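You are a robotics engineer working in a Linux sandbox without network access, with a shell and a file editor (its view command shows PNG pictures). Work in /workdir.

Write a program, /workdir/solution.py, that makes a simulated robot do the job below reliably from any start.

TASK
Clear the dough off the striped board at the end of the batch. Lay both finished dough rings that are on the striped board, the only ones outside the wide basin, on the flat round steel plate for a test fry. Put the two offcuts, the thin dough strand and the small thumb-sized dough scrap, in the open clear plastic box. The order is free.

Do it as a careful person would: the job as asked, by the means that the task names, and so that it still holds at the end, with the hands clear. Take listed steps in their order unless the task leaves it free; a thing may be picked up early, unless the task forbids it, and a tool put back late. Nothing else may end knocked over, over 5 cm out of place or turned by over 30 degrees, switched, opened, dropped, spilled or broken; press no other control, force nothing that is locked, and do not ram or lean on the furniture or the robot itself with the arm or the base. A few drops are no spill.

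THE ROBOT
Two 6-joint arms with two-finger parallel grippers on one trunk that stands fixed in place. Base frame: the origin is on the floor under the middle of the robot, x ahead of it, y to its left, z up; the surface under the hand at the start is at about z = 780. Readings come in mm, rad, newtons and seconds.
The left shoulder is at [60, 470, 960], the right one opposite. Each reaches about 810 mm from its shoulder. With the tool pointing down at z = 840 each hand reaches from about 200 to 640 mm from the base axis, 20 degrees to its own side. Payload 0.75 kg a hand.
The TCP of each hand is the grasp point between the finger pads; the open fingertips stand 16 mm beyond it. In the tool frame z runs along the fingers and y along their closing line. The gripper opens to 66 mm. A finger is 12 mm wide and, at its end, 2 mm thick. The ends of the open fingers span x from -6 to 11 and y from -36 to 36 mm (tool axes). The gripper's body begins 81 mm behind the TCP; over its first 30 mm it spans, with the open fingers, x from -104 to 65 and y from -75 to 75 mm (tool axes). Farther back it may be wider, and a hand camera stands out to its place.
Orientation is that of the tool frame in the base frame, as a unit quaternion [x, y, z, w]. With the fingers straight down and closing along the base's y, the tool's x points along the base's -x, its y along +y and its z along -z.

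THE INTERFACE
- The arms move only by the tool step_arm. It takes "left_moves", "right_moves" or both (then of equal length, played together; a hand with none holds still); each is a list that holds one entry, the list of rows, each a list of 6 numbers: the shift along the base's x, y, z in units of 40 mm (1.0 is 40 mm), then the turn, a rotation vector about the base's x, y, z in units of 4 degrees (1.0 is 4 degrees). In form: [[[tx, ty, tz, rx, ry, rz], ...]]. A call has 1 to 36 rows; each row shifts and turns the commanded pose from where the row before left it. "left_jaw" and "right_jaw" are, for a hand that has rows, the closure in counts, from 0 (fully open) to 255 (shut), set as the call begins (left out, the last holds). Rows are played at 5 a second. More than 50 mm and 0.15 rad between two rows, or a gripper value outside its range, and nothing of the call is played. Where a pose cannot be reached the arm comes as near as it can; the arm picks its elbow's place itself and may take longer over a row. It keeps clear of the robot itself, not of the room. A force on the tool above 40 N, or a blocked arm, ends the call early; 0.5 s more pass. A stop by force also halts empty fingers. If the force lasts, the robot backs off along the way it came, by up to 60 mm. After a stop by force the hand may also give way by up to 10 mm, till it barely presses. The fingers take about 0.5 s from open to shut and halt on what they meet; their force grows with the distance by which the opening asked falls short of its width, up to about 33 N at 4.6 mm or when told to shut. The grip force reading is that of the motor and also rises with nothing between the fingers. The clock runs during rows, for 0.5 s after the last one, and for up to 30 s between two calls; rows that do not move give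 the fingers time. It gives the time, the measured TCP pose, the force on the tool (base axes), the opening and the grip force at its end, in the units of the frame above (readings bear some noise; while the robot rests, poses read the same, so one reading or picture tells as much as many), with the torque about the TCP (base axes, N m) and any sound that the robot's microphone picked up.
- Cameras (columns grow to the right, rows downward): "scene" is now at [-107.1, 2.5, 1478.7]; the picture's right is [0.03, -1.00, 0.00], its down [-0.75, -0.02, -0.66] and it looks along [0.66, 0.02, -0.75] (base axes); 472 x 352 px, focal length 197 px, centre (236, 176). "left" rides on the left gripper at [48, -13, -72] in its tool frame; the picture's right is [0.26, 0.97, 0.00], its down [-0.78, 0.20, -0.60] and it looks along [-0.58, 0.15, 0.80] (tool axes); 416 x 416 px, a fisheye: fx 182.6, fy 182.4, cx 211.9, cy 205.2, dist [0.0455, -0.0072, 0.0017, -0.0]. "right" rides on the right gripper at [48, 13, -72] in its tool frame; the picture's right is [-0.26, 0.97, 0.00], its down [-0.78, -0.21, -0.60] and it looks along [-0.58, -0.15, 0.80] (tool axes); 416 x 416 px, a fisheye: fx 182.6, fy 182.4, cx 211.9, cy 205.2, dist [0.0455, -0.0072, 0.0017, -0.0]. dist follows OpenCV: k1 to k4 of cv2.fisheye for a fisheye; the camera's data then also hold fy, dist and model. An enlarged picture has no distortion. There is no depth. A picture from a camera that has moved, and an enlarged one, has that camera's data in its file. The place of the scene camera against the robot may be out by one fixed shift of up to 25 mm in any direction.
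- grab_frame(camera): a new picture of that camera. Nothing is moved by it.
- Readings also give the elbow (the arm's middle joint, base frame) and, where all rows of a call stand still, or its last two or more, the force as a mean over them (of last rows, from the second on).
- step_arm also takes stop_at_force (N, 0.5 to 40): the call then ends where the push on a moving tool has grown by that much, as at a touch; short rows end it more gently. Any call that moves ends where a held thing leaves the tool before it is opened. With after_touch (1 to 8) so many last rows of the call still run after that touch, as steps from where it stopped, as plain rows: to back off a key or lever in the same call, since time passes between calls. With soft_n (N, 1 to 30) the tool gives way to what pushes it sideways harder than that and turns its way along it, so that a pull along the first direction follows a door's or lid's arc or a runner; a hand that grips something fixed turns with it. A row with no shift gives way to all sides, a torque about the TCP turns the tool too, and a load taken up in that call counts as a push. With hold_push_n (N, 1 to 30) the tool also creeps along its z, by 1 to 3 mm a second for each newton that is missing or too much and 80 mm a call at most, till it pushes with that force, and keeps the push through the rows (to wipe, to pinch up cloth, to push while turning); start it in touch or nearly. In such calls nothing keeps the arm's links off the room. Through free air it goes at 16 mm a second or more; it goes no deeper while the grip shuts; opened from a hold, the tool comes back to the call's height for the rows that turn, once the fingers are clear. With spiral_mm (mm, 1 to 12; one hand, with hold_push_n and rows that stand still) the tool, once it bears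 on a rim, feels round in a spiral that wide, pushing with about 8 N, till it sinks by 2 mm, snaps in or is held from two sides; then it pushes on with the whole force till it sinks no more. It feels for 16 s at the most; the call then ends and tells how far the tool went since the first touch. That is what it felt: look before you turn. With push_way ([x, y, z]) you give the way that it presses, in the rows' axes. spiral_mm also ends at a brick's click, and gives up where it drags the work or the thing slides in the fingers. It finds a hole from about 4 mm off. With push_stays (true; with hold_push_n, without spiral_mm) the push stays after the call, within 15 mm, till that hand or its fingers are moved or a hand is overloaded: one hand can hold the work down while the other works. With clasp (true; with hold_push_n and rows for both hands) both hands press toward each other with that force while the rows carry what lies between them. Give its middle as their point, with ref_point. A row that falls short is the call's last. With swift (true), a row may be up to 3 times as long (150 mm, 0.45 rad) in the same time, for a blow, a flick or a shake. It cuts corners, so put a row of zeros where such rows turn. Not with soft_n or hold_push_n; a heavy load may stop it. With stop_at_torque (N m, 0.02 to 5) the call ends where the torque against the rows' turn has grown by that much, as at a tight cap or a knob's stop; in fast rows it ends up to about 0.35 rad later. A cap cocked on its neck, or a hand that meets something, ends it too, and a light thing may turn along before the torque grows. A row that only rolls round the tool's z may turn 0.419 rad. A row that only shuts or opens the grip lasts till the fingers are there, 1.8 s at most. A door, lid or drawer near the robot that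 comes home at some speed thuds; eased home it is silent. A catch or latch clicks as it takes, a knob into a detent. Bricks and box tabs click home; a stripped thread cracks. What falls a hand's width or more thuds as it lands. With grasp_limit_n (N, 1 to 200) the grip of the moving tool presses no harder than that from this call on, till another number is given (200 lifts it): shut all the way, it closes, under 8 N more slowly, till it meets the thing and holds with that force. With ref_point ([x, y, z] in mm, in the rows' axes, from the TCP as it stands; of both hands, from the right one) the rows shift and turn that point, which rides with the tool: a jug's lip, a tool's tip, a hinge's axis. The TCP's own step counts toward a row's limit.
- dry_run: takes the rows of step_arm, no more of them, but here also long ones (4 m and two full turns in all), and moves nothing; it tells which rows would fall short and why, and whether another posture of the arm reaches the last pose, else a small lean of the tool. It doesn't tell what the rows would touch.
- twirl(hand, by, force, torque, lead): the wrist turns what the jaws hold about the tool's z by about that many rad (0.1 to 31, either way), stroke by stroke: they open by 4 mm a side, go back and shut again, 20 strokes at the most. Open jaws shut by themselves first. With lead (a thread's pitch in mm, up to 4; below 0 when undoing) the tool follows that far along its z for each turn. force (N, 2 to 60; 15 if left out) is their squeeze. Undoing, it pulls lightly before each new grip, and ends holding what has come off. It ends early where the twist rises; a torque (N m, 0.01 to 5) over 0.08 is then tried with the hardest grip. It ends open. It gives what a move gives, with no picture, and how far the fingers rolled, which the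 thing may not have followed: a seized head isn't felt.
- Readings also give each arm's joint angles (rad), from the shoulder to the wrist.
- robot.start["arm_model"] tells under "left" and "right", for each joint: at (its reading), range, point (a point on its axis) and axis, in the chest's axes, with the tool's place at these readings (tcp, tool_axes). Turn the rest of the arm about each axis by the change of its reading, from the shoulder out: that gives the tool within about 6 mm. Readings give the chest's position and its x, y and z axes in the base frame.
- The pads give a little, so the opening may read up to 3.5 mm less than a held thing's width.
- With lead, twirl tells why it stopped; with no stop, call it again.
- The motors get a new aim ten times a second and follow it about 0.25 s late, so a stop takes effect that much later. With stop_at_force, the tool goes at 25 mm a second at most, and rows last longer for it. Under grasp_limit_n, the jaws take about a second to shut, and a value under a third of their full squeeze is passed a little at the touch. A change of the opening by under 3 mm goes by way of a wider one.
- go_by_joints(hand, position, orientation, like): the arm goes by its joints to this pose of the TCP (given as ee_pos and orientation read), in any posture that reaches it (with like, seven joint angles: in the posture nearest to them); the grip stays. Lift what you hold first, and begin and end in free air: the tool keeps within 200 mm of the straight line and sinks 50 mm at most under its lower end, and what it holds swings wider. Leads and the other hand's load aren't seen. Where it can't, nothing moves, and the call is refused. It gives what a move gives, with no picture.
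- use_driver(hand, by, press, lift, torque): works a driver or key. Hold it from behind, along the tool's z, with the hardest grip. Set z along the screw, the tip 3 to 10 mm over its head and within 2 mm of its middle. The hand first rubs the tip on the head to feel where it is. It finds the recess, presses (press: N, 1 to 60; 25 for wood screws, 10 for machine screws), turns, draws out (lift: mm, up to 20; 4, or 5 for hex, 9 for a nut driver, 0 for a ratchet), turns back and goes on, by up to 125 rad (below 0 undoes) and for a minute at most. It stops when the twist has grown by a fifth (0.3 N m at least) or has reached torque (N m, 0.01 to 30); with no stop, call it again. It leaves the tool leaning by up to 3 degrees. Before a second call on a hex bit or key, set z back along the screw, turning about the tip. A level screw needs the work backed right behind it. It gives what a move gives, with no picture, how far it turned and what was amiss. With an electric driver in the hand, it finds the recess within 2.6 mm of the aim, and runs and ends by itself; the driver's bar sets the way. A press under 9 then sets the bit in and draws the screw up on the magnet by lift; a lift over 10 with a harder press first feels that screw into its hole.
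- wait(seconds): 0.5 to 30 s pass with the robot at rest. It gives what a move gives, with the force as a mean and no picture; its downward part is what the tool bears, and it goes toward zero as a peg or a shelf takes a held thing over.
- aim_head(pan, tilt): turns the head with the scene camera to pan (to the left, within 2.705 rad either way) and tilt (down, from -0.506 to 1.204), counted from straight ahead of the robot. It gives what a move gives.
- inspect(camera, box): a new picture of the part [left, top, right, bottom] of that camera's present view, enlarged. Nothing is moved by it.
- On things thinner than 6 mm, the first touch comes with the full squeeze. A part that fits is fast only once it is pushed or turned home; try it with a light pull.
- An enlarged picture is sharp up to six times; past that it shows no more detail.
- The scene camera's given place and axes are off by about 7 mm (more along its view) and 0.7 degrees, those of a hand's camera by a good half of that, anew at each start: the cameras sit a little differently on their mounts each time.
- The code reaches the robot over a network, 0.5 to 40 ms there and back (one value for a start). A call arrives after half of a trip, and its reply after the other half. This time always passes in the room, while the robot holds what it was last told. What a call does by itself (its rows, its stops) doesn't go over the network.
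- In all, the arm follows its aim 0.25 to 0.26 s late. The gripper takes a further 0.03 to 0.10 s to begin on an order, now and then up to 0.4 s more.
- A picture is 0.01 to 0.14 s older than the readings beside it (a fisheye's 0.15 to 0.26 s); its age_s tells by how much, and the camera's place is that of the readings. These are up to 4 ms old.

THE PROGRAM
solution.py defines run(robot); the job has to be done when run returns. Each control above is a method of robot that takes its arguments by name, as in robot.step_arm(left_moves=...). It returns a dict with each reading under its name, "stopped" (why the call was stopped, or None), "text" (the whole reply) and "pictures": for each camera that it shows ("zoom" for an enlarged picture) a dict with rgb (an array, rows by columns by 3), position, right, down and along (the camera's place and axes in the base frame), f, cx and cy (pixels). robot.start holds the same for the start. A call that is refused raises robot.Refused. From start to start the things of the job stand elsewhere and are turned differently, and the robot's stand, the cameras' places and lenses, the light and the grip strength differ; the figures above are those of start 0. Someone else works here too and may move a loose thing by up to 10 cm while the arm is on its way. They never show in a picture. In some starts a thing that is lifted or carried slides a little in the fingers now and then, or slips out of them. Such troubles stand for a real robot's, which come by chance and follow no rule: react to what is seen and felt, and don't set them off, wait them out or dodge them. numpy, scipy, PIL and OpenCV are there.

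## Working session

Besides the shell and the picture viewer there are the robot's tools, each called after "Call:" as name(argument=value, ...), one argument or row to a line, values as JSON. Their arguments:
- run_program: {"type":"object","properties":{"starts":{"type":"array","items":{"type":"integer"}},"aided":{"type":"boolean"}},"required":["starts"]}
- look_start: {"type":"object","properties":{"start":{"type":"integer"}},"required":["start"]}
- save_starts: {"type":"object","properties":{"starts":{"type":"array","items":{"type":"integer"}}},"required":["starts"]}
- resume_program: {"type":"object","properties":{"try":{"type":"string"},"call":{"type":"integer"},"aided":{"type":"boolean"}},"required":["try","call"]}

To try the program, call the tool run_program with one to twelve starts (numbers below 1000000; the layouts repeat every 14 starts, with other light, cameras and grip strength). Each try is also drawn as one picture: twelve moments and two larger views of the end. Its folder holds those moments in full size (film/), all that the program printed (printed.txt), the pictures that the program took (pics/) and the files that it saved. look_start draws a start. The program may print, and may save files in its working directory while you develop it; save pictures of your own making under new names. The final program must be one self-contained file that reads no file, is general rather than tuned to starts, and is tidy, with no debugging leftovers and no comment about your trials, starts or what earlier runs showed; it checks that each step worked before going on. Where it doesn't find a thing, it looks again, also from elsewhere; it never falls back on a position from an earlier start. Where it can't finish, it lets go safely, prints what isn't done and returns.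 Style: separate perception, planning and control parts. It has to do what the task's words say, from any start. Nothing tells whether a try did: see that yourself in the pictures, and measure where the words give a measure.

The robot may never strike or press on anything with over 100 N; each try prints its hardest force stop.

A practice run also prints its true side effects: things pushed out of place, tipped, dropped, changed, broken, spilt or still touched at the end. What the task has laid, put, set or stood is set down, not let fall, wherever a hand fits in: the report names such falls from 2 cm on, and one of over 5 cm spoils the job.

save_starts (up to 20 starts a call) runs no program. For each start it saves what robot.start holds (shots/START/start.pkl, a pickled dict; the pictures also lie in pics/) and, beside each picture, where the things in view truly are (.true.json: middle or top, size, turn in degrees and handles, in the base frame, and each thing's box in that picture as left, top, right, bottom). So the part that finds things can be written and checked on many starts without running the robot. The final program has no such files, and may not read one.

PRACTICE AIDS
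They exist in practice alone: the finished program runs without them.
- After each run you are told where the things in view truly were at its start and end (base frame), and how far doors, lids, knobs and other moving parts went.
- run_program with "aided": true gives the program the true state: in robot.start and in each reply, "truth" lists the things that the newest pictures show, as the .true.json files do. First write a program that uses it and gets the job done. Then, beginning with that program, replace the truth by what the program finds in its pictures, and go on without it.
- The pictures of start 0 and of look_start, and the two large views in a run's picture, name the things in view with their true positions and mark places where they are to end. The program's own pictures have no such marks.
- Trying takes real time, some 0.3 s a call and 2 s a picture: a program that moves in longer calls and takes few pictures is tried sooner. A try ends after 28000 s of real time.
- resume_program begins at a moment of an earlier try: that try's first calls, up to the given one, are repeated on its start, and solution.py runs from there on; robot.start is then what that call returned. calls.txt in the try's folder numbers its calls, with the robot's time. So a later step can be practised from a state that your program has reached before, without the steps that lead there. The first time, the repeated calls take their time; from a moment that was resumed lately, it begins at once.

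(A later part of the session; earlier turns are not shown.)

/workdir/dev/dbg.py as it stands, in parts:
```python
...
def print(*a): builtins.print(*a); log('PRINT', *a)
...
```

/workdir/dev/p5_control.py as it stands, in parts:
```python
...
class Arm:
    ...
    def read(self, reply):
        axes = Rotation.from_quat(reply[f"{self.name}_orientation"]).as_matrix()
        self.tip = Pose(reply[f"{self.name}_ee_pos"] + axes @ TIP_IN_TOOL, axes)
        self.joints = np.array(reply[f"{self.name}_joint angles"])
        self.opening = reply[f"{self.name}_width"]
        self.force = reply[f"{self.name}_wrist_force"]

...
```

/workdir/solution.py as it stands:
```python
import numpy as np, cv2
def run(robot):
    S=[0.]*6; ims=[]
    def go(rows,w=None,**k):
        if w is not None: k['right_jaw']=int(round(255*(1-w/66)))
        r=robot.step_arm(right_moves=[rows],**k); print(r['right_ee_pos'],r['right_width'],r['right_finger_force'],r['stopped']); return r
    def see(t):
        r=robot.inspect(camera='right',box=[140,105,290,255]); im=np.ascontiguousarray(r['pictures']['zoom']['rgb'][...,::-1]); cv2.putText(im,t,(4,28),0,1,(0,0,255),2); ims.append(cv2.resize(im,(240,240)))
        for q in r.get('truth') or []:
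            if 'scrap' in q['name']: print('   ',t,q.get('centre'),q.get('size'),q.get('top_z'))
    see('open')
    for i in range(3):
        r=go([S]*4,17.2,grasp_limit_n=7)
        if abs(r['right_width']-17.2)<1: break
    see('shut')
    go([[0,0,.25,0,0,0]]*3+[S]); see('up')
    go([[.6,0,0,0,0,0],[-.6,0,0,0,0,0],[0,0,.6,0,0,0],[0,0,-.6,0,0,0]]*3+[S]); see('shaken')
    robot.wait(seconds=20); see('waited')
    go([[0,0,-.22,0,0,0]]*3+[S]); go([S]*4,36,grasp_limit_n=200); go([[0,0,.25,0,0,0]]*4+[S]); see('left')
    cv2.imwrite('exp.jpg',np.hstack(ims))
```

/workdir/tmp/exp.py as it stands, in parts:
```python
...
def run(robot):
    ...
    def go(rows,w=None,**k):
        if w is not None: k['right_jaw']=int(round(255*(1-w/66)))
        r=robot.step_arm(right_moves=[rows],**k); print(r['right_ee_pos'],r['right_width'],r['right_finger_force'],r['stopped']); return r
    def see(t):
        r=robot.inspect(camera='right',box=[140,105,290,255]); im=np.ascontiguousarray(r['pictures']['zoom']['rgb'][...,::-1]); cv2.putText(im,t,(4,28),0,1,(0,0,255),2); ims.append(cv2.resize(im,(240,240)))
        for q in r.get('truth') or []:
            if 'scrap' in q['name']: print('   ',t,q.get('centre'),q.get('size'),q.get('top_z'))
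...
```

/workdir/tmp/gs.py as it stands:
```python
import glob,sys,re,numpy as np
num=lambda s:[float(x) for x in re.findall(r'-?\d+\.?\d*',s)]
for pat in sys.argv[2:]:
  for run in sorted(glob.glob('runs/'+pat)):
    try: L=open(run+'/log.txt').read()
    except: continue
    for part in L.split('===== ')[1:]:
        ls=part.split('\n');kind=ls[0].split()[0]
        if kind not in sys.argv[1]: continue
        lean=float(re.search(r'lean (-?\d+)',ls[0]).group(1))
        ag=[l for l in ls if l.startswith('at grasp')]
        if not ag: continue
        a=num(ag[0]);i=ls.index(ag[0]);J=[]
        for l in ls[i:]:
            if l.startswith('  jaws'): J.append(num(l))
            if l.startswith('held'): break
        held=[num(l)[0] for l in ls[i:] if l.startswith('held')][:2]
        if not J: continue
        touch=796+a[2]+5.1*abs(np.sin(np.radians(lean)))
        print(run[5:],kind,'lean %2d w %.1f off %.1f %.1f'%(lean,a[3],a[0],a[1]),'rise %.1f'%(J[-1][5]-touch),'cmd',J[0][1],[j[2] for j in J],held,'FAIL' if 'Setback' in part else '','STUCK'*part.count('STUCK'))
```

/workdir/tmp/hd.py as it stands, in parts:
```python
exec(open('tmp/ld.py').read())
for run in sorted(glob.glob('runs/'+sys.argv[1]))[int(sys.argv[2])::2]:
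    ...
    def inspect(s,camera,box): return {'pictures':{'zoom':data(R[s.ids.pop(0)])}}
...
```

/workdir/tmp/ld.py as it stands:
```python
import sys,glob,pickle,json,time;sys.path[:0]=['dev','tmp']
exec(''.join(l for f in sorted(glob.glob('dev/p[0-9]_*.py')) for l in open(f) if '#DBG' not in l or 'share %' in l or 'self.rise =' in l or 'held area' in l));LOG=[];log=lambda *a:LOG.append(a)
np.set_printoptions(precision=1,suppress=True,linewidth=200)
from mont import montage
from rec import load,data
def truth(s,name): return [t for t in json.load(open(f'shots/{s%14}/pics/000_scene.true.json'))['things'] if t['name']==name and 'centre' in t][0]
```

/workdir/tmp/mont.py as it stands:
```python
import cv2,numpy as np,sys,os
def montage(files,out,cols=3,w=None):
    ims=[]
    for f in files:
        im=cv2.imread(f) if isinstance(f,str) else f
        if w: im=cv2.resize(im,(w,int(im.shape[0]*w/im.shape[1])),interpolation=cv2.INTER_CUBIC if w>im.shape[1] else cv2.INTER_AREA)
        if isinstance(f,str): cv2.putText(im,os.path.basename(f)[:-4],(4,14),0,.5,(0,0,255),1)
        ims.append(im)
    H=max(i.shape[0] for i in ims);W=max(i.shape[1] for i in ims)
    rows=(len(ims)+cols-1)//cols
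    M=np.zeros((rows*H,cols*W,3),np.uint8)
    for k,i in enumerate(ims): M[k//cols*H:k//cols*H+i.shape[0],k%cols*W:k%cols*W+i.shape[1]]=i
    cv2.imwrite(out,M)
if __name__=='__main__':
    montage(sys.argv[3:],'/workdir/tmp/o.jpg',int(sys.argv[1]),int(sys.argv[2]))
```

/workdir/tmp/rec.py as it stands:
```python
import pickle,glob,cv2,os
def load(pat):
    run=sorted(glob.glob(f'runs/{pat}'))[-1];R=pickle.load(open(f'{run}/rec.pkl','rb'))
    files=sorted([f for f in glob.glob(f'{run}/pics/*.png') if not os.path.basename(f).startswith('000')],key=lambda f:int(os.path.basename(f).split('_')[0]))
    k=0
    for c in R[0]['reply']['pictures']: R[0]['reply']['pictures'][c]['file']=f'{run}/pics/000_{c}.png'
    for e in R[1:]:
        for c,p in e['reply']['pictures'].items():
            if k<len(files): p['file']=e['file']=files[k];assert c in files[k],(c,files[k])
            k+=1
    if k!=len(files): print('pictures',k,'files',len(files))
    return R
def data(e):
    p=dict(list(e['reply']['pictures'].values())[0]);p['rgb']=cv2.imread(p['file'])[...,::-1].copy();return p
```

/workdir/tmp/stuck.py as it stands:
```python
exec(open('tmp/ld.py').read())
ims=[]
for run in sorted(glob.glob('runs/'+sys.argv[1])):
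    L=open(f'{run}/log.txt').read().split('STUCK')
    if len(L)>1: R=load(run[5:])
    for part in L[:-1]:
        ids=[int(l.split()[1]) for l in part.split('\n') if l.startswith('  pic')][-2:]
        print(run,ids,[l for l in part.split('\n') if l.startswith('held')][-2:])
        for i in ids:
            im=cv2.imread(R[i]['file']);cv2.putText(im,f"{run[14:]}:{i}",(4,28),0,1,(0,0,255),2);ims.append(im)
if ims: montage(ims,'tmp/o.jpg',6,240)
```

```bash
cd /workdir && python tmp/stuck.py '024*'; python tmp/gs.py strand '02[34]*'; awk '/===== strand/{n++} /===== scrap/{n=0} n>=1' runs/024_start218/log.txt | grep -v 'share\|score' | sed -n '/again/,$p' | cut -c1-160 | head -70
```

```text
runs/024_start218 [132, 134] ['held area 105.25', 'held area 130.25']
runs/024_start218 [138, 140] ['held area 110.0', 'held area 118.75']
runs/024_start218 [144, 146] ['held area 133.0', 'held area 116.25']
runs/024_start218 [150, 152] ['held area 133.0', 'held area 131.0']
runs/024_start218 [156, 158] ['held area 123.75', 'held area 122.5']
023_start300 strand lean  8 w 5.7 off -0.6 -0.5 rise -0.3 cmd 2.0 [1.8] [85.5, 78.0]  
023_start301 strand lean  7 w 5.8 off -2.1 -0.8 rise -0.2 cmd 2.0 [1.5] [80.0, 71.5]  
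023_start302 strand lean  8 w 5.4 off -1.3 -0.7 rise -0.6 cmd 2.0 [1.7] [91.0, 95.25]  
023_start303 strand lean  6 w 5.8 off -1.3 1.0 rise -0.1 cmd 2.0 [0.9, 1.2] [59.0, 70.5]  
023_start304 strand lean  0 w 5.2 off -0.3 -1.0 rise 0.2 cmd 2.0 [2.0] [80.25, 60.0]  
023_start305 strand lean  4 w 5.5 off -1.8 -1.6 rise 0.0 cmd 2.0 [1.9] [101.5, 88.25]  STUCK
023_start306 strand lean  2 w 6.0 off 0.9 -0.6 rise 0.3 cmd 2.0 [1.7] [117.0, 92.5]  
023_start307 strand lean  4 w 5.7 off 0.4 -0.6 rise 0.3 cmd 2.0 [1.5] [96.75, 96.25]  STUCK
023_start308 strand lean  0 w 6.2 off -3.5 -0.7 rise -0.1 cmd 2.0 [2.0] [78.75, 69.5]  STUCKSTUCK
023_start309 strand lean  2 w 6.0 off -0.9 -2.1 rise 0.1 cmd 2.0 [1.4] [100.0, 106.25]  STUCK
024_start218 strand lean  0 w 6.3 off -0.6 -0.3 rise 1.8 cmd 2.0 [2.0] [114.0, 106.25]  STUCKSTUCKSTUCKSTUCKSTUCK
024_start257 strand lean 10 w 6.2 off -3.0 -1.4 rise 0.6 cmd 2.0 [2.3] [131.0, 95.25]  
024_start301 strand lean  9 w 6.0 off -0.3 -0.3 rise 0.8 cmd 2.0 [2.1] [109.25, 102.75]  
024_start306 strand lean  3 w 5.8 off 0.1 -0.9 rise 1.1 cmd 2.0 [2.0] [128.0, 87.5]  
024_start308 strand lean  0 w 6.1 off 0.3 1.1 rise 0.2 cmd 2.0 [2.0] [61.0, 58.75]  
024_start309 strand lean  5 w 5.7 off 0.8 0.7 rise -0.0 cmd 2.0 [1.4] [76.75, 64.0]  
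again [ 0.1 -0.4  0. ] -0.0948494663397542
  mv r 12 [ 263.7 -155.   804.5] err [-0.9  0.6 -0.3] [-0.2  0.   0.1] sl [1.1 0.5] F [1.9, 2.6, 6.6] w 2.0
  mv r 4 [ 263.7 -155.   788.5] err [-1.3 -1.5 -0. ] [-0.5  0.1  0.2] sl [1.1 0.5] F [0.1, 0.9, 6.5] w 2.0
  jaws 200 20.0 20.0 [ 261. -174.  787.] [1.0, 3.5, 5.9]
  mv r 3 [ 262.6 -156.2  803.5] err [1.6 2.2 1.5] [ 0.1  0.1 -0.5] sl [-1.1 -0.5] F [-1.4, -0.6, -10.4] w 20.0
  pic 132 ['zoom'] hold
held area 105.25
  jaws 200 34.0 34.2 [ 263.7 -170.9  806.3] [4.9, 7.0, -7.4]
  pic 134 ['zoom'] hold
held area 130.25
STUCK
  mv r 4 [ 262.4 -156.5  788.5] err [-2.6 -2.  -2.1] [-0.2  0.2  0.3] sl [1.1 0.5] F [2.6, 2.5, 7.5] w 33.9
  jaws 200 20.0 20.0 [ 258.2 -176.1  785.4] [2.2, 0.6, 7.4]
  mv r 3 [ 259.7 -158.3  803.5] err [0.2 2.  0.1] [-0.1  0.1  0. ] sl [-1.1 -0.5] F [0.1, -0.2, -9.9] w 20.0
  pic 138 ['zoom'] hold
held area 110.0
  jaws 200 34.0 34.2 [ 258.6 -173.5  804.3] [3.9, 6.5, -6.3]
  pic 140 ['zoom'] hold
held area 118.75
STUCK
  mv r 4 [ 262.4 -156.5  788.5] err [ 0.3 -3.  -2. ] [-0.3  0.2  0.1] sl [1.1 0.5] F [-0.6, 0.0, 7.9] w 34.2
  jaws 200 20.0 19.4 [ 261.8 -176.9  785.1] [2.6, 5.6, 7.4]
  mv r 3 [ 263.4 -159.1  803.5] err [1.7 1.1 2.2] [-0.1 -0.2 -0.3] sl [-1.1 -0.5] F [-0.7, -1.2, -10.7] w 19.4
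  pic 144 ['zoom'] hold
held area 133.0
  jaws 200 33.4 33.3 [ 263.8 -174.6  807. ] [2.8, 4.4, -7.2]
  pic 146 ['zoom'] hold
held area 116.25
STUCK
  mv r 4 [ 262.4 -156.5  788.5] err [-2.9 -2.4 -2.5] [-0.   0.3  0.5] sl [1.1 0.5] F [2.7, 2.2, 9.5] w 33.1
  jaws 200 20.0 20.3 [ 257.  -176.5  784.7] [2.4, 1.8, 9.2]
  mv r 4 [ 258.5 -158.8  803.5] err [1.8 1.9 1.5] [-0.   0.1  0. ] sl [-1.1 -0.5] F [0.1, -1.9, -10.8] w 20.3
  pic 150 ['zoom'] hold
held area 133.0
  jaws 200 34.3 34.2 [ 258.9 -173.8  805.8] [2.2, 4.7, -7.7]
  pic 152 ['zoom'] hold
held area 131.0
STUCK
  mv r 4 [ 262.4 -156.5  788.5] err [-1.2 -2.9 -1.9] [-0.1  0.3  0. ] sl [1.1 0.5] F [-0.2, 1.3, 6.8] w 34.2
  jaws 200 20.0 20.3 [ 259.5 -177.4  785.6] [-1.7, -2.1, 6.2]
  mv r 3 [ 261.1 -159.6  803.5] err [2.2 1.8 0.4] [ 0.1 -0.3  0.1] sl [-1.1 -0.5] F [-1.0, -0.9, -10.6] w 20.3
  pic 156 ['zoom'] hold
held area 123.75
  jaws 200 34.3 34.2 [ 262.  -175.2  804.7] [-0.2, -0.7, -10.0]
  pic 158 ['zoom'] hold
held area 122.5
STUCK
  mv r 4 [ 262.4 -156.5  788.5] err [-1.  -1.8 -1.9] [-0.2 -0.   0.2] sl [1.1 0.5] F [2.0, 2.8, 7.4] w 34.2
  mv r 8 [ 261.4 -158.3  863.5] err [-0.5  2.3  1.4] [ 0.3  0.  -0.1] sl [-1.1 -0.5] F [1.5, -0.2, -10.0] w 34.2
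  pic 161 ['right'] 
  mv r 3 [ 260.9 -156.   911.5] err [0.5 0.7 0.1] [-0.1  0.1  0. ] sl [-1.1 -0.5] F [0.6, -0.3, -11.2] w 34.2
  mv r 14 [ 270. -320. 1085.] err [-0.2 -0.9  3.9] [1.  0.4 0.2] sl [-1.1 -0.5] F [-1.5, 1.6, -8.8] w 34.2
  pic 164 ['scene'] 
  pic 165 ['zoom'] 
TABLE [487.5 -77.5] [344.4 203.6] [ 260.1 -157.1] 96 rise -19.2
  pic 166 ['zoom'] 
  pic 167 ['zoom'] 
VIEWS [[('scrap', 'board', 712, 1, [445, -187])], [('ring', 'plate', 271, 1, [370, 223]), ('ring', 'plate', 292, 1, [317, 208])], [], [('strand', 'box', 1003, 0
```

View /workdir/tmp/o.jpg

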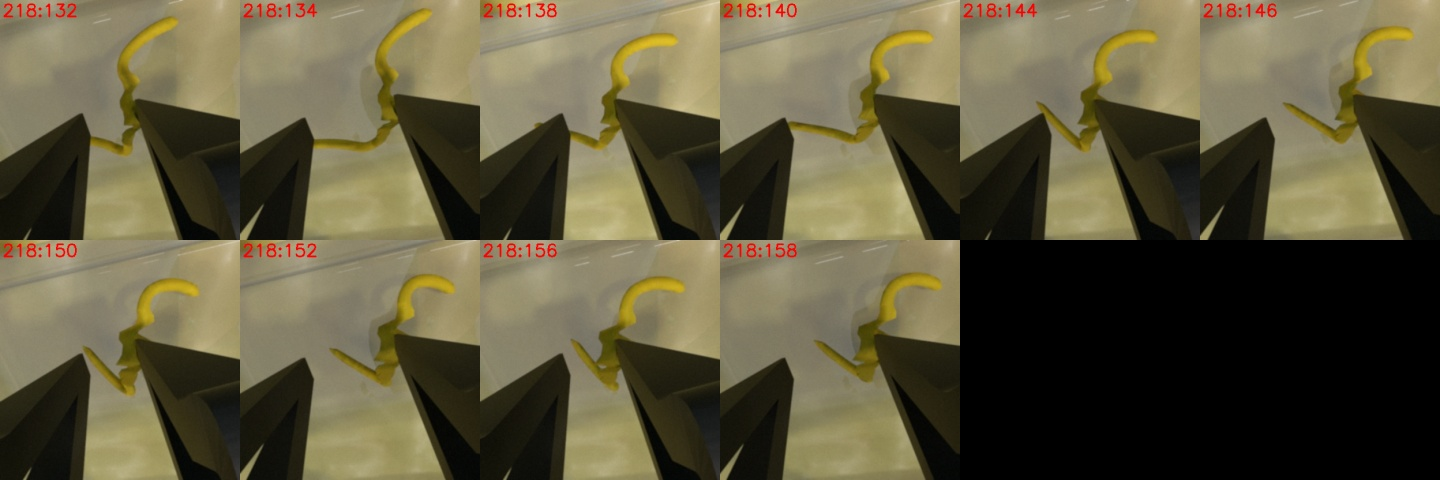

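```bash
cd /workdir && python - <<'EOF'
exec(open('tmp/ld.py').read())
R=load('024_start218')
ims=[]
for i in list(range(105,131))+list(range(159,len(R))):
    if R[i].get('file') and (R[i]['tag']=='hold' or 'right' in R[i]['reply']['pictures']):
        im=cv2.imread(R[i]['file'])
        if R[i]['tag']!='hold': im=cv2.resize(im[90:290,115:315],(416,416))
        cv2.putText(im,f"{i}",(4,28),0,1,(0,0,255),2);ims.append(im)
montage(ims,'tmp/o.jpg',6,240)
for i in range(115,134): print(i,R[i]['name'],{k:v for k,v in R[i]['kw'].items() if 'moves' not in k},R[i]['reply'].get('right_width'),R[i]['reply'].get('right_finger_force'),R[i]['reply'].get('right_ee_pos'))
EOF
```

```text
115 step_arm {} 23.8 0.1 [493.4, -85.0, 816.6]
116 step_arm {} 23.8 0.1 [493.1, -85.4, 814.1]
117 step_arm {} 23.8 0.1 [492.9, -85.4, 813.5]
118 step_arm {} 23.8 0.0 [492.9, -85.4, 813.4]
119 step_arm {} 24.4 1.6 [493.1, -85.0, 813.3]
120 step_arm {} 24.4 1.5 [493.1, -85.0, 813.4]
121 step_arm {} 23.8 0.2 [491.9, -86.1, 815.3]
122 step_arm {'grasp_limit_n': 7, 'right_jaw': 247} 2.0 0.1 [491.7, -86.0, 814.8]
123 step_arm {} 2.0 0.0 [495.9, -82.3, 923.2]
124 inspect {'camera': 'right', 'box': [140, 105, 290, 255]} None None None
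125 step_arm {} 2.0 0.4 [267.1, -158.9, 933.0]
126 inspect {'camera': 'right', 'box': [140, 105, 290, 255]} None None None
127 grab_frame {'camera': 'scene'} None None None
128 step_arm {} 2.0 0.0 [265.7, -154.5, 820.1]
129 step_arm {} 2.0 0.3 [265.4, -156.5, 804.4]
130 step_arm {'grasp_limit_n': 200, 'right_jaw': 178} 20.0 0.0 [265.6, -156.3, 803.4]
131 step_arm {} 20.0 0.1 [267.2, -154.2, 820.9]
132 inspect {'camera': 'right', 'box': [140, 105, 290, 255]} None None None
133 step_arm {'grasp_limit_n': 200, 'right_jaw': 124} 34.2 0.0 [268.2, -153.4, 822.7]
```

View /workdir/tmp/o.jpg

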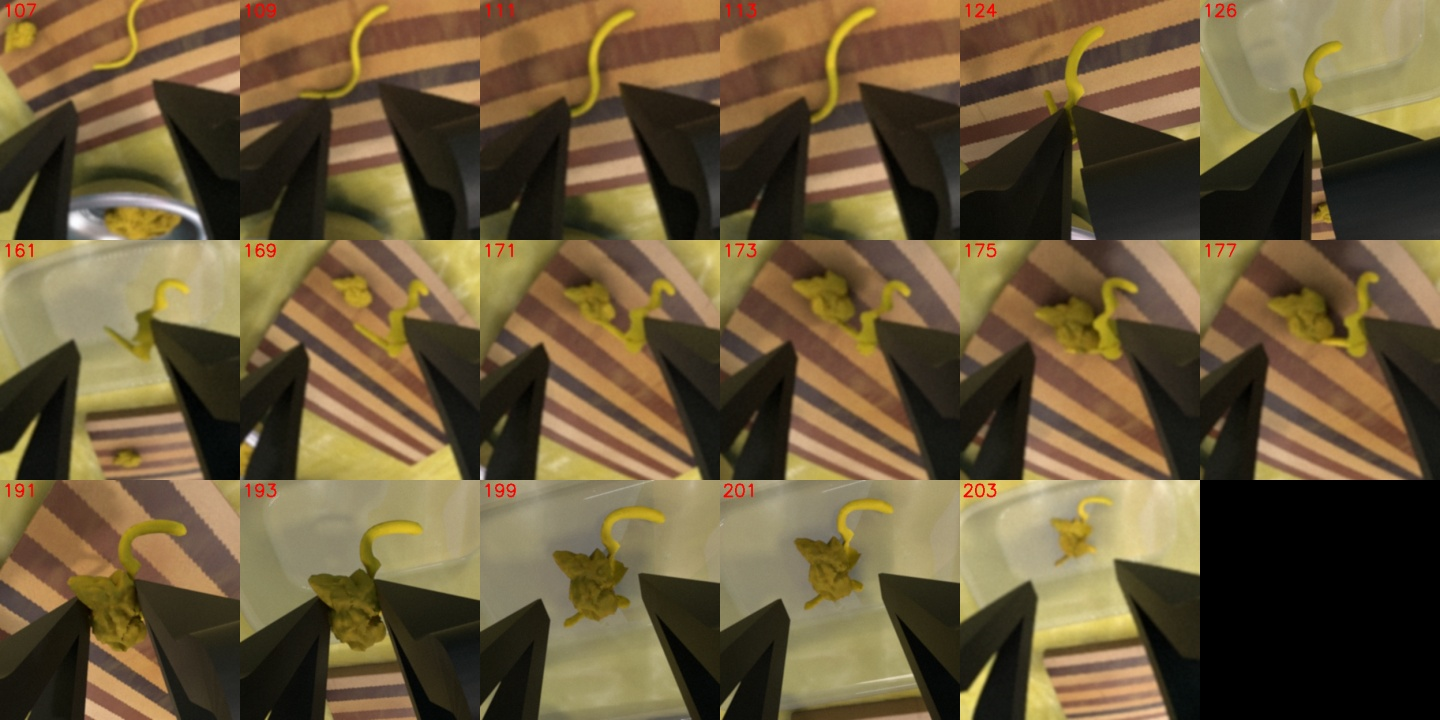

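```bash
cd /workdir && cat > tmp/exph.py <<'EOF'
import numpy as np, cv2
def run(robot):
    S=[0.]*6; ims=[]; H='right'
    def M(x=0,y=0,z=0,rx=0,ry=0,rz=0): return [[x/40,y/40,z/40,rx/4,ry/4,rz/4]]
    def go(rows,w=None,**k):
        if w is not None: k[H+'_jaw']=int(round(255*(1-w/66)))
        r=robot.step_arm(**{H+'_moves':[rows]},**k); print(r[H+'_ee_pos'],r[H+'_width'],r[H+'_finger_force'],r[H+'_wrist_force'][2],r['stopped'] or ''); return r
    def see(t):
        r=robot.inspect(camera=H,box=[140,105,290,255]); im=np.ascontiguousarray(r['pictures']['zoom']['rgb'][...,::-1]); cv2.putText(im,t,(4,28),0,1,(0,0,255),2); ims.append(cv2.resize(im,(240,240)))
        for q in r.get('truth') or []:
            if 'strand' in q['name']: print('   ',t,q.get('centre'),q.get('top_z'))
        a=ims+[ims[0]*0]*(-len(ims)%6)
        cv2.imwrite('exp.jpg',np.vstack([np.hstack(a[i:i+6]) for i in range(0,len(a),6)]))
EOF
cat tmp/exph.py > solution.py; cat >> solution.py <<'EOF'
    see('start')
    robot.wait(seconds=20); see('waited')
    go((M(y=30)+M(y=-30))*5+[S]); see('shake y')
    go((M(z=45)+M(z=-45))*5+[S]); see('shake z')
    go((M(z=90)+M(z=-90)+[S])*4+[S],swift=True); see('swift z')
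    go((M(rz=24)+M(rz=-24))*5+[S],swift=True); see('roll')
EOF
```

```text
(no output)
```

Call:
resume_program(
  try="024_start218",
  call=131,
  aided=true,
)

```text
start 218: the program ran to its end; ended at 179 s after 11 calls; force stops 0; side effects: none; picture: runs/027_start218/film.png
truly, at the start (base frame, mm): dough ring middle [510.0, 60.0, 798.0]; steel plate top [350.0, 220.0, 784.0], turned -90.0 degrees; dough ring middle [430.0, 60.0, 798.0]; dough strand middle [491.0, -90.0, 798.0]; food box middle [264.0, -142.0, 810.0], turned -86.0 degrees; dough scrap middle [448.0, -171.0, 804.0]; pail lid middle [550.0, 470.0, 1048.0], turned -90.0 degrees; white pail middle [550.0, 470.0, 916.0], turned -90.0 degrees; pail handle middle [486.0, 552.0, 982.0], turned to -0.0 degrees (shut 0.0, open 200.0); steel plate middle [350.0, 220.0, 792.0], turned -90.0 degrees; striped board middle [490.0, -57.0, 788.0], turned -90.0 degrees; hanging ring middle [487.0, 105.0, 785.0], turned to -0.4 degrees (shut -1.0, open 100.0); small steel dish middle [724.0, 350.0, 869.0], turned -90.0 degrees; small steel tin lid middle [723.0, 355.0, 846.0], turned -90.0 degrees; small steel tin middle [723.0, 355.0, 815.0], turned -90.0 degrees
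truly, at the end (base frame, mm): dough ring middle [319.0, 226.0, 786.0]; steel plate top [349.0, 221.0, 784.0], turned -90.0 degrees; dough ring middle [371.0, 241.0, 786.0]; dough strand middle [273.0, -150.0, 794.0]; food box middle [264.0, -142.0, 810.0], turned -86.0 degrees; dough scrap middle [448.0, -171.0, 804.0]; striped board middle [490.0, -57.0, 788.0], turned -90.0 degrees; pail lid middle [550.0, 470.0, 1048.0], turned -90.0 degrees; hanging ring middle [487.0, 105.0, 785.0], turned to -0.4 degrees (shut -1.0, open 100.0); pail handle middle [486.0, 552.0, 982.0], turned to -0.0 degrees (shut 0.0, open 200.0); steel plate middle [349.0, 221.0, 792.0], turned -90.0 degrees; white pail middle [550.0, 470.0, 916.0], turned -90.0 degrees; lid middle [350.0, -520.0, 798.0], turned -90.0 degrees
truly, parts that move: pail handle turns from 0 (shut) to 200 (open) degrees: -0 at the start, -0 to -0 on the way, -0 at the end; hanging ring turns from -1 (shut) to 100 (open) degrees: -0.4 at the start, -0.4 to -0.4 on the way, -0.4 at the end
    start [263.0, -150.0, 796.0] 807.0
    waited [264.0, -148.0, 798.0] 813.0
[269.0, -150.0, 824.3] 20.0 0.0 -5.9 
    shake y [265.0, -144.0, 797.0] 812.0
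[273.4, -149.0, 839.9] 20.0 0.1 6.5 
    shake z [271.0, -144.0, 811.0] 828.0
[272.9, -146.3, 839.1] 20.0 0.1 6.2 
    swift z [270.0, -141.0, 810.0] 827.0
[271.9, -148.8, 834.4] 20.0 0.1 2.4 
    roll [273.0, -150.0, 794.0] 805.0
```

View /workdir/runs/027_start218/exp.jpg

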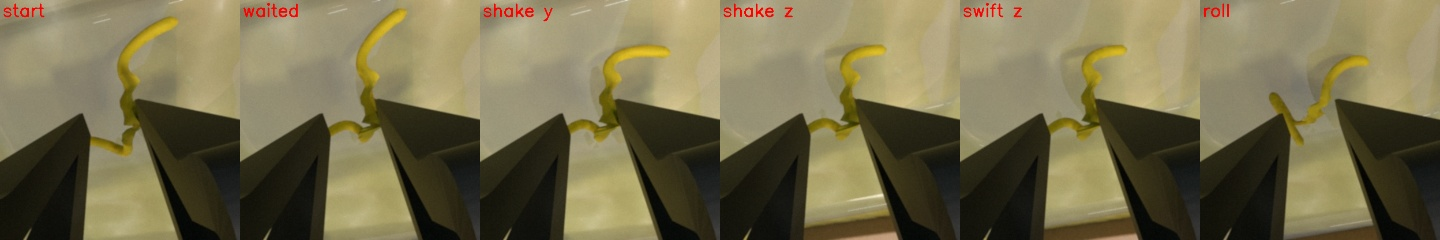

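```bash
cd /workdir && cat tmp/exph.py > solution.py; cat >> solution.py <<'EOF'
    see('start')
    go((M(rz=8)+M(rz=-8))*4+[S]); see('roll 8')
    go((M(rz=16)+M(rz=-16))*4+[S],swift=True); see('roll 16')
    go((M(rz=24)+M(rz=-24))*4+[S],swift=True); see('roll 24')
    go((M(rz=24)+M(rz=-24)*2+M(rz=24))*3+[S],swift=True); see('roll 48')
    go(M(z=10)*3+[S]); see('up')
EOF
```

```text
(no output)
```

Call:
resume_program(
  try="024_start218",
  call=131,
  aided=true,
)

```text
start 218: the program ran to its end; ended at 159 s after 11 calls; force stops 0; side effects: strand is still touched; picture: runs/028_start218/film.png
truly, at the start (base frame, mm): dough ring middle [510.0, 60.0, 798.0]; steel plate top [350.0, 220.0, 784.0], turned -90.0 degrees; dough ring middle [430.0, 60.0, 798.0]; dough strand middle [491.0, -90.0, 798.0]; food box middle [264.0, -142.0, 810.0], turned -86.0 degrees; dough scrap middle [448.0, -171.0, 804.0]; pail lid middle [550.0, 470.0, 1048.0], turned -90.0 degrees; white pail middle [550.0, 470.0, 916.0], turned -90.0 degrees; pail handle middle [486.0, 552.0, 982.0], turned to -0.0 degrees (shut 0.0, open 200.0); steel plate middle [350.0, 220.0, 792.0], turned -90.0 degrees; striped board middle [490.0, -57.0, 788.0], turned -90.0 degrees; hanging ring middle [487.0, 105.0, 785.0], turned to -0.4 degrees (shut -1.0, open 100.0); small steel dish middle [724.0, 350.0, 869.0], turned -90.0 degrees; small steel tin lid middle [723.0, 355.0, 846.0], turned -90.0 degrees; small steel tin middle [723.0, 355.0, 815.0], turned -90.0 degrees
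truly, at the end (base frame, mm): dough ring middle [319.0, 226.0, 786.0]; steel plate top [349.0, 221.0, 784.0], turned -90.0 degrees; dough ring middle [371.0, 241.0, 786.0]; dough strand middle [266.0, -147.0, 821.0]; food box middle [264.0, -142.0, 810.0], turned -86.0 degrees; dough scrap middle [448.0, -171.0, 804.0]; striped board middle [490.0, -57.0, 788.0], turned -90.0 degrees; pail lid middle [550.0, 470.0, 1048.0], turned -90.0 degrees; pail handle middle [486.0, 552.0, 982.0], turned to -0.0 degrees (shut 0.0, open 200.0); steel plate middle [349.0, 221.0, 792.0], turned -90.0 degrees; white pail middle [550.0, 470.0, 916.0], turned -90.0 degrees; lid middle [350.0, -520.0, 798.0], turned -90.0 degrees
truly, parts that move: pail handle turns from 0 (shut) to 200 (open) degrees: -0 at the start, -0 to -0 on the way, -0 at the end; hanging ring turns from -1 (shut) to 100 (open) degrees: -0.4 at the start, -0.4 to -0.4 on the way, -0.4 at the end
    start [263.0, -150.0, 796.0] 807.0
[269.2, -153.6, 823.2] 20.0 0.0 -5.7 
    roll 8 [265.0, -149.0, 797.0] 810.0
[269.3, -153.8, 823.9] 20.0 0.0 -5.6 
    roll 16 [264.0, -150.0, 797.0] 811.0
[270.6, -151.7, 824.6] 20.0 0.1 -5.5 
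    roll 24 [266.0, -148.0, 798.0] 812.0
[269.0, -150.8, 825.5] 20.0 0.1 -7.9 
    roll 48 [266.0, -145.0, 798.0] 813.0
[266.7, -154.0, 850.7] 20.0 0.1 -10.2 
    up [266.0, -147.0, 821.0] 837.0
```

View /workdir/runs/028_start218/exp.jpg

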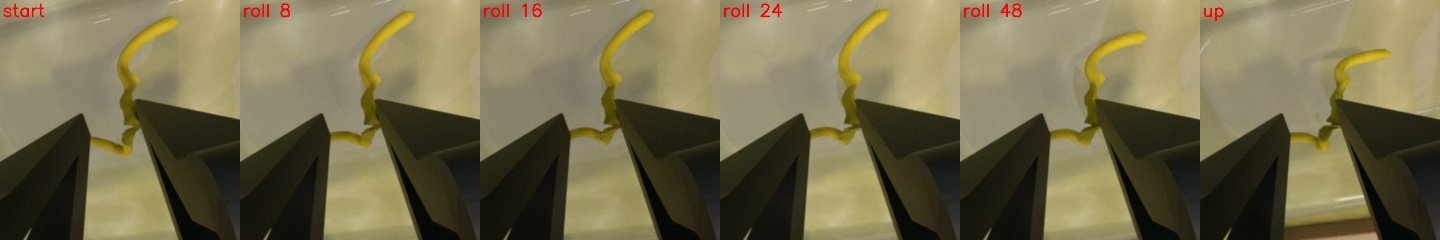

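```bash
cd /workdir && cat tmp/exph.py > solution.py; cat >> solution.py <<'EOF'
    for w in (4.2,3.6,3.0,2.4,1.8):
        go([S]*4,w,grasp_limit_n=7); see('shut %.1f'%w)
        go(M(z=10)*5+[S]); go((M(y=20)+M(y=-20))*3+[S]); robot.wait(seconds=5); see('up')
        r=go(M(z=-10)*5+[S])
        r=go(M(z=815-r['right_ee_pos'][2])+[S])
        go([S]*4,20,grasp_limit_n=200); go(M(z=8)*4+[S]); see('left')
        r=go(M(z=-8)*4+[S]); r=go(M(z=814-r['right_ee_pos'][2])+[S])
EOF
sed -i "s/; print(r\[H+'_ee_pos'\]/; w and print(r[H+'_ee_pos']/" solution.py tmp/exph.py
```

```text
(no output)
```

Call:
resume_program(
  try="024_start218",
  call=121,
  aided=true,
)

```text
start 218: the program ran to its end; ended at 227 s after 65 calls; force stops 0; side effects: board is still touched; strand is still touched; picture: runs/029_start218/film.png
truly, at the start (base frame, mm): dough ring middle [510.0, 60.0, 798.0]; steel plate top [350.0, 220.0, 784.0], turned -90.0 degrees; dough ring middle [430.0, 60.0, 798.0]; dough strand middle [491.0, -90.0, 798.0]; food box middle [264.0, -142.0, 810.0], turned -86.0 degrees; dough scrap middle [448.0, -171.0, 804.0]; pail lid middle [550.0, 470.0, 1048.0], turned -90.0 degrees; white pail middle [550.0, 470.0, 916.0], turned -90.0 degrees; pail handle middle [486.0, 552.0, 982.0], turned to -0.0 degrees (shut 0.0, open 200.0); steel plate middle [350.0, 220.0, 792.0], turned -90.0 degrees; striped board middle [490.0, -57.0, 788.0], turned -90.0 degrees; hanging ring middle [487.0, 105.0, 785.0], turned to -0.4 degrees (shut -1.0, open 100.0); small steel dish middle [724.0, 350.0, 869.0], turned -90.0 degrees; small steel tin lid middle [723.0, 355.0, 846.0], turned -90.0 degrees; small steel tin middle [723.0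, 355.0, 815.0], turned -90.0 degrees
truly, at the end (base frame, mm): dough ring middle [319.0, 226.0, 786.0]; steel plate top [349.0, 221.0, 784.0], turned -90.0 degrees; dough ring middle [371.0, 241.0, 786.0]; dough strand middle [486.0, -79.0, 800.0]; food box middle [264.0, -142.0, 810.0], turned -86.0 degrees; dough scrap middle [448.0, -172.0, 804.0]; striped board middle [490.0, -57.0, 788.0], turned -90.0 degrees; hanging ring middle [487.0, 104.0, 785.0], turned to -0.4 degrees (shut -1.0, open 100.0); steel mixing bowl middle [735.0, -202.0, 821.0], turned -90.0 degrees; pail lid middle [550.0, 470.0, 1048.0], turned -90.0 degrees; steel plate middle [349.0, 221.0, 792.0], turned -90.0 degrees; pail handle middle [486.0, 552.0, 982.0], turned to -0.0 degrees (shut 0.0, open 200.0); white pail middle [550.0, 470.0, 916.0], turned -90.0 degrees
truly, parts that move: pail handle turns from 0 (shut) to 200 (open) degrees: -0 at the start, -0 to -0 on the way, -0 at the end; hanging ring turns from -1 (shut) to 100 (open) degrees: -0.4 at the start, -0.4 to -0.4 on the way, -0.4 at the end
[491.5, -86.0, 814.8] 4.1 0.2 0.4 
    shut 4.2 [490.0, -92.0, 798.0] 800.0
    up [497.0, -79.0, 803.0] 814.0
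[492.9, -82.5, 814.8] 20.0 0.1 4.1 
    left [497.0, -77.0, 798.0] 802.0
[492.3, -83.1, 813.5] 2.6 0.1 3.8 
    shut 3.6 [498.0, -76.0, 799.0] 805.0
    up [497.0, -72.0, 814.0] 832.0
[492.8, -82.1, 813.6] 19.7 0.1 8.4 
    left [497.0, -67.0, 801.0] 812.0
[491.5, -83.6, 813.4] 2.6 0.2 3.1 
    shut 3.0 [497.0, -71.0, 799.0] 806.0
    up [492.0, -68.0, 812.0] 831.0
[492.4, -82.6, 813.5] 19.4 0.1 8.3 
    left [491.0, -62.0, 799.0] 806.0
[493.3, -82.7, 813.4] 0.6 0.0 6.7 
    shut 2.4 [491.0, -67.0, 800.0] 805.0
    up [487.0, -75.0, 799.0] 810.0
[493.0, -83.4, 813.5] 19.1 0.0 9.1 
    left [486.0, -84.0, 799.0] 808.0
[493.8, -82.9, 813.4] 2.3 1.6 9.0 
    shut 1.8 [488.0, -81.0, 802.0] 809.0
    up [483.0, -78.0, 800.0] 811.0
[496.4, -69.1, 814.1] 19.1 0.1 26.0 
    left [484.0, -81.0, 800.0] 811.0
```

View /workdir/runs/029_start218/exp.jpg

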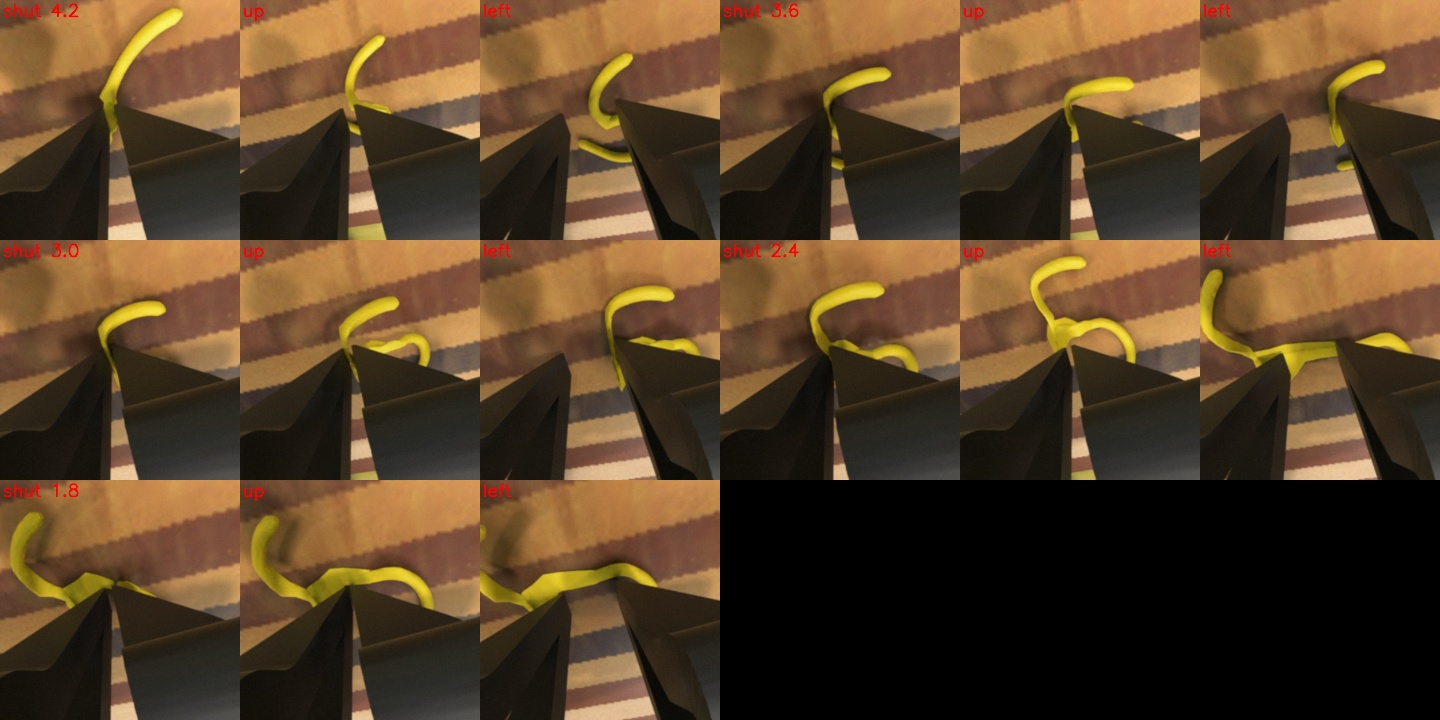

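```bash
cd /workdir && cat tmp/exph.py > solution.py; cat >> solution.py <<'EOF'
    def to(z):
        r=go([S])
        for _ in range(8):
            d=z-r['right_ee_pos'][2]
            if abs(d)<1 or d<0 and r['right_wrist_force'][2]>10: break
            r=go(M(z=d/2)*2+[S])
        print('at',r['right_ee_pos'],r['right_wrist_force'])
    to(799); see('down'); go([S]*4,50); see('wide'); to(825); see('up')
    to(799); go([S]*4,14); see('narrow'); go([S]*4,50); see('wide'); to(825); see('up')
    go([S]*4,20); to(799); go(M(z=3)+M(y=8)*4+[S]); see('y+'); go(M(y=-8)*7+[S]); see('y-'); to(825); see('up')
    to(799); go(M(z=3)+M(x=6)*3+[S]); see('x+'); go(M(x=-6)*6+[S]); see('x-'); to(825); see('up')
EOF
```

```text
(no output)
```

Call:
resume_program(
  try="024_start218",
  call=131,
  aided=true,
)

```text
start 218: the program ran to its end; ended at 188 s after 46 calls; force stops 0; side effects: strand is still touched; picture: runs/030_start218/film.png
truly, at the start (base frame, mm): dough ring middle [510.0, 60.0, 798.0]; steel plate top [350.0, 220.0, 784.0], turned -90.0 degrees; dough ring middle [430.0, 60.0, 798.0]; dough strand middle [491.0, -90.0, 798.0]; food box middle [264.0, -142.0, 810.0], turned -86.0 degrees; dough scrap middle [448.0, -171.0, 804.0]; pail lid middle [550.0, 470.0, 1048.0], turned -90.0 degrees; white pail middle [550.0, 470.0, 916.0], turned -90.0 degrees; pail handle middle [486.0, 552.0, 982.0], turned to -0.0 degrees (shut 0.0, open 200.0); steel plate middle [350.0, 220.0, 792.0], turned -90.0 degrees; striped board middle [490.0, -57.0, 788.0], turned -90.0 degrees; hanging ring middle [487.0, 105.0, 785.0], turned to -0.4 degrees (shut -1.0, open 100.0); small steel dish middle [724.0, 350.0, 869.0], turned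 -90.0 degrees; small steel tin lid middle [723.0, 355.0, 846.0], turned -90.0 degrees; small steel tin middle [723.0, 355.0, 815.0], turned -90.0 degrees
truly, at the end (base frame, mm): dough ring middle [319.0, 226.0, 786.0]; steel plate top [349.0, 221.0, 784.0], turned -90.0 degrees; dough ring middle [371.0, 241.0, 786.0]; dough strand middle [248.0, -172.0, 803.0]; food box middle [246.0, -179.0, 810.0], turned -86.0 degrees; dough scrap middle [448.0, -171.0, 804.0]; striped board middle [490.0, -57.0, 788.0], turned -90.0 degrees; pail lid middle [550.0, 470.0, 1048.0], turned -90.0 degrees; pail handle middle [486.0, 552.0, 982.0], turned to -0.0 degrees (shut 0.0, open 200.0); steel plate middle [349.0, 221.0, 792.0], turned -90.0 degrees; lid middle [350.0, -520.0, 798.0], turned -90.0 degrees; white pail middle [550.0, 470.0, 916.0], turned -90.0 degrees
truly, parts that move: pail handle turns from 0 (shut) to 200 (open) degrees: -0 at the start, -0 to -0 on the way, -0 at the end; hanging ring turns from -1 (shut) to 100 (open) degrees: -0.4 at the start, -0.4 to -0.4 on the way, -0.4 at the end
at [272.9, -146.4, 801.7] [-0.2, 1.3, 12.0]
    down [269.0, -143.0, 787.0] 791.0
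[272.6, -144.1, 802.3] 49.9 0.1 11.8 
    wide [267.0, -136.0, 787.0] 791.0
at [268.3, -154.7, 824.8] [-0.7, -1.3, -10.8]
    up [263.0, -145.0, 802.0] 811.0
at [273.4, -147.2, 802.2] [1.7, 1.3, 14.4]
[273.9, -146.8, 801.6] 13.0 0.0 8.0 
    narrow [271.0, -140.0, 787.0] 792.0
[272.6, -145.1, 802.6] 49.6 0.0 11.5 
    wide [267.0, -128.0, 787.0] 793.0
at [267.0, -154.4, 824.7] [-0.8, -0.8, -10.5]
    up [263.0, -134.0, 798.0] 811.0
[267.4, -153.8, 826.1] 20.0 0.1 -9.3 
at [272.9, -147.0, 801.6] [1.6, 2.4, 14.8]
    y+ [270.0, -114.0, 787.0] 792.0
    y- [268.0, -158.0, 787.0] 792.0
at [267.2, -178.1, 824.8] [-2.0, -1.5, -10.2]
    up [264.0, -171.0, 798.0] 810.0
at [273.0, -171.4, 801.6] [0.0, -0.2, 14.5]
    x+ [282.0, -164.0, 787.0] 793.0
    x- [257.0, -162.0, 787.0] 793.0
at [250.4, -178.4, 825.5] [0.3, 0.1, -11.7]
    up [248.0, -172.0, 803.0] 814.0
```

View /workdir/runs/030_start218/exp.jpg

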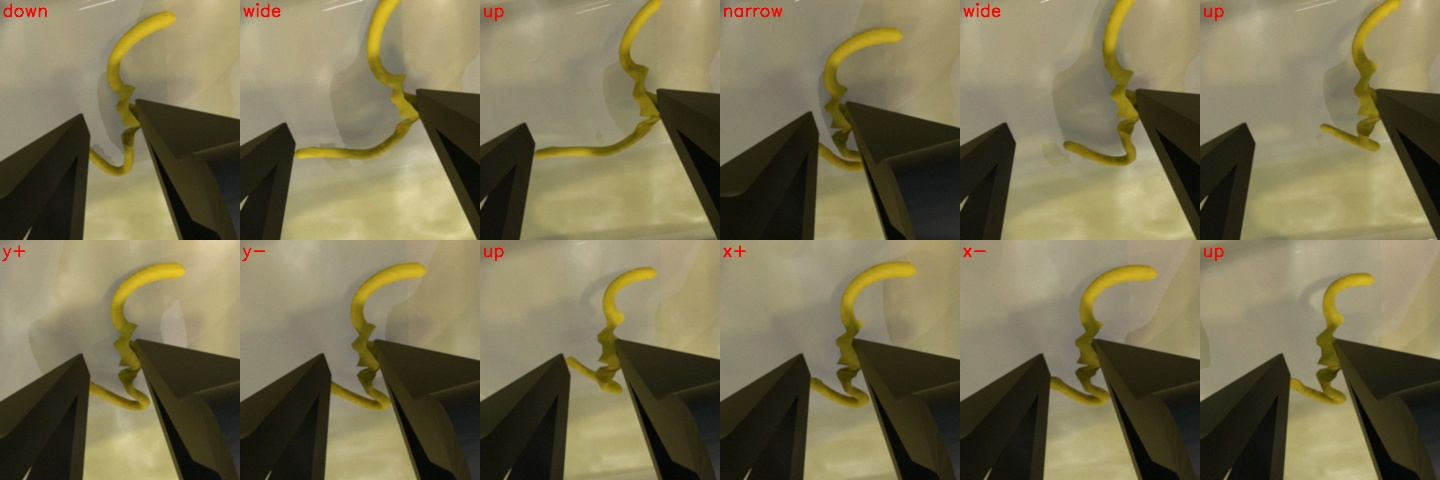

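```bash
cd /workdir && python tmp/stuck.py '02[03]*'; grep -c STUCK runs/01*/log.txt runs/00*/log.txt 2>/dev/null | grep -v ':0'
```

```text
runs/020_start221 [165, 167] ['held area 60.5', 'held area 76.5']
runs/020_start221 [171, 173] ['held area 55.75', 'held area 81.5']
runs/020_start221 [177, 179] ['held area 57.5', 'held area 87.75']
runs/020_start266 [164, 166] ['held area 13.0', 'held area 0.0']
runs/020_start6 [154, 156] ['held area 16.75', 'held area 0.0']
runs/023_start305 [124, 126] ['held area 49.25', 'held area 12.5']
runs/023_start307 [125, 127] ['held area 96.0', 'held area 39.25']
runs/023_start308 [127, 129] ['held area 79.5', 'held area 45.5']
runs/023_start308 [133, 135] ['held area 88.25', 'held area 68.25']
runs/023_start309 [365, 367] ['held area 44.75', 'held area 58.75']
runs/014_start11/log.txt:4
runs/014_start2/log.txt:6
runs/014_start3/log.txt:6
runs/014_start4/log.txt:6
runs/014_start5/log.txt:6
```

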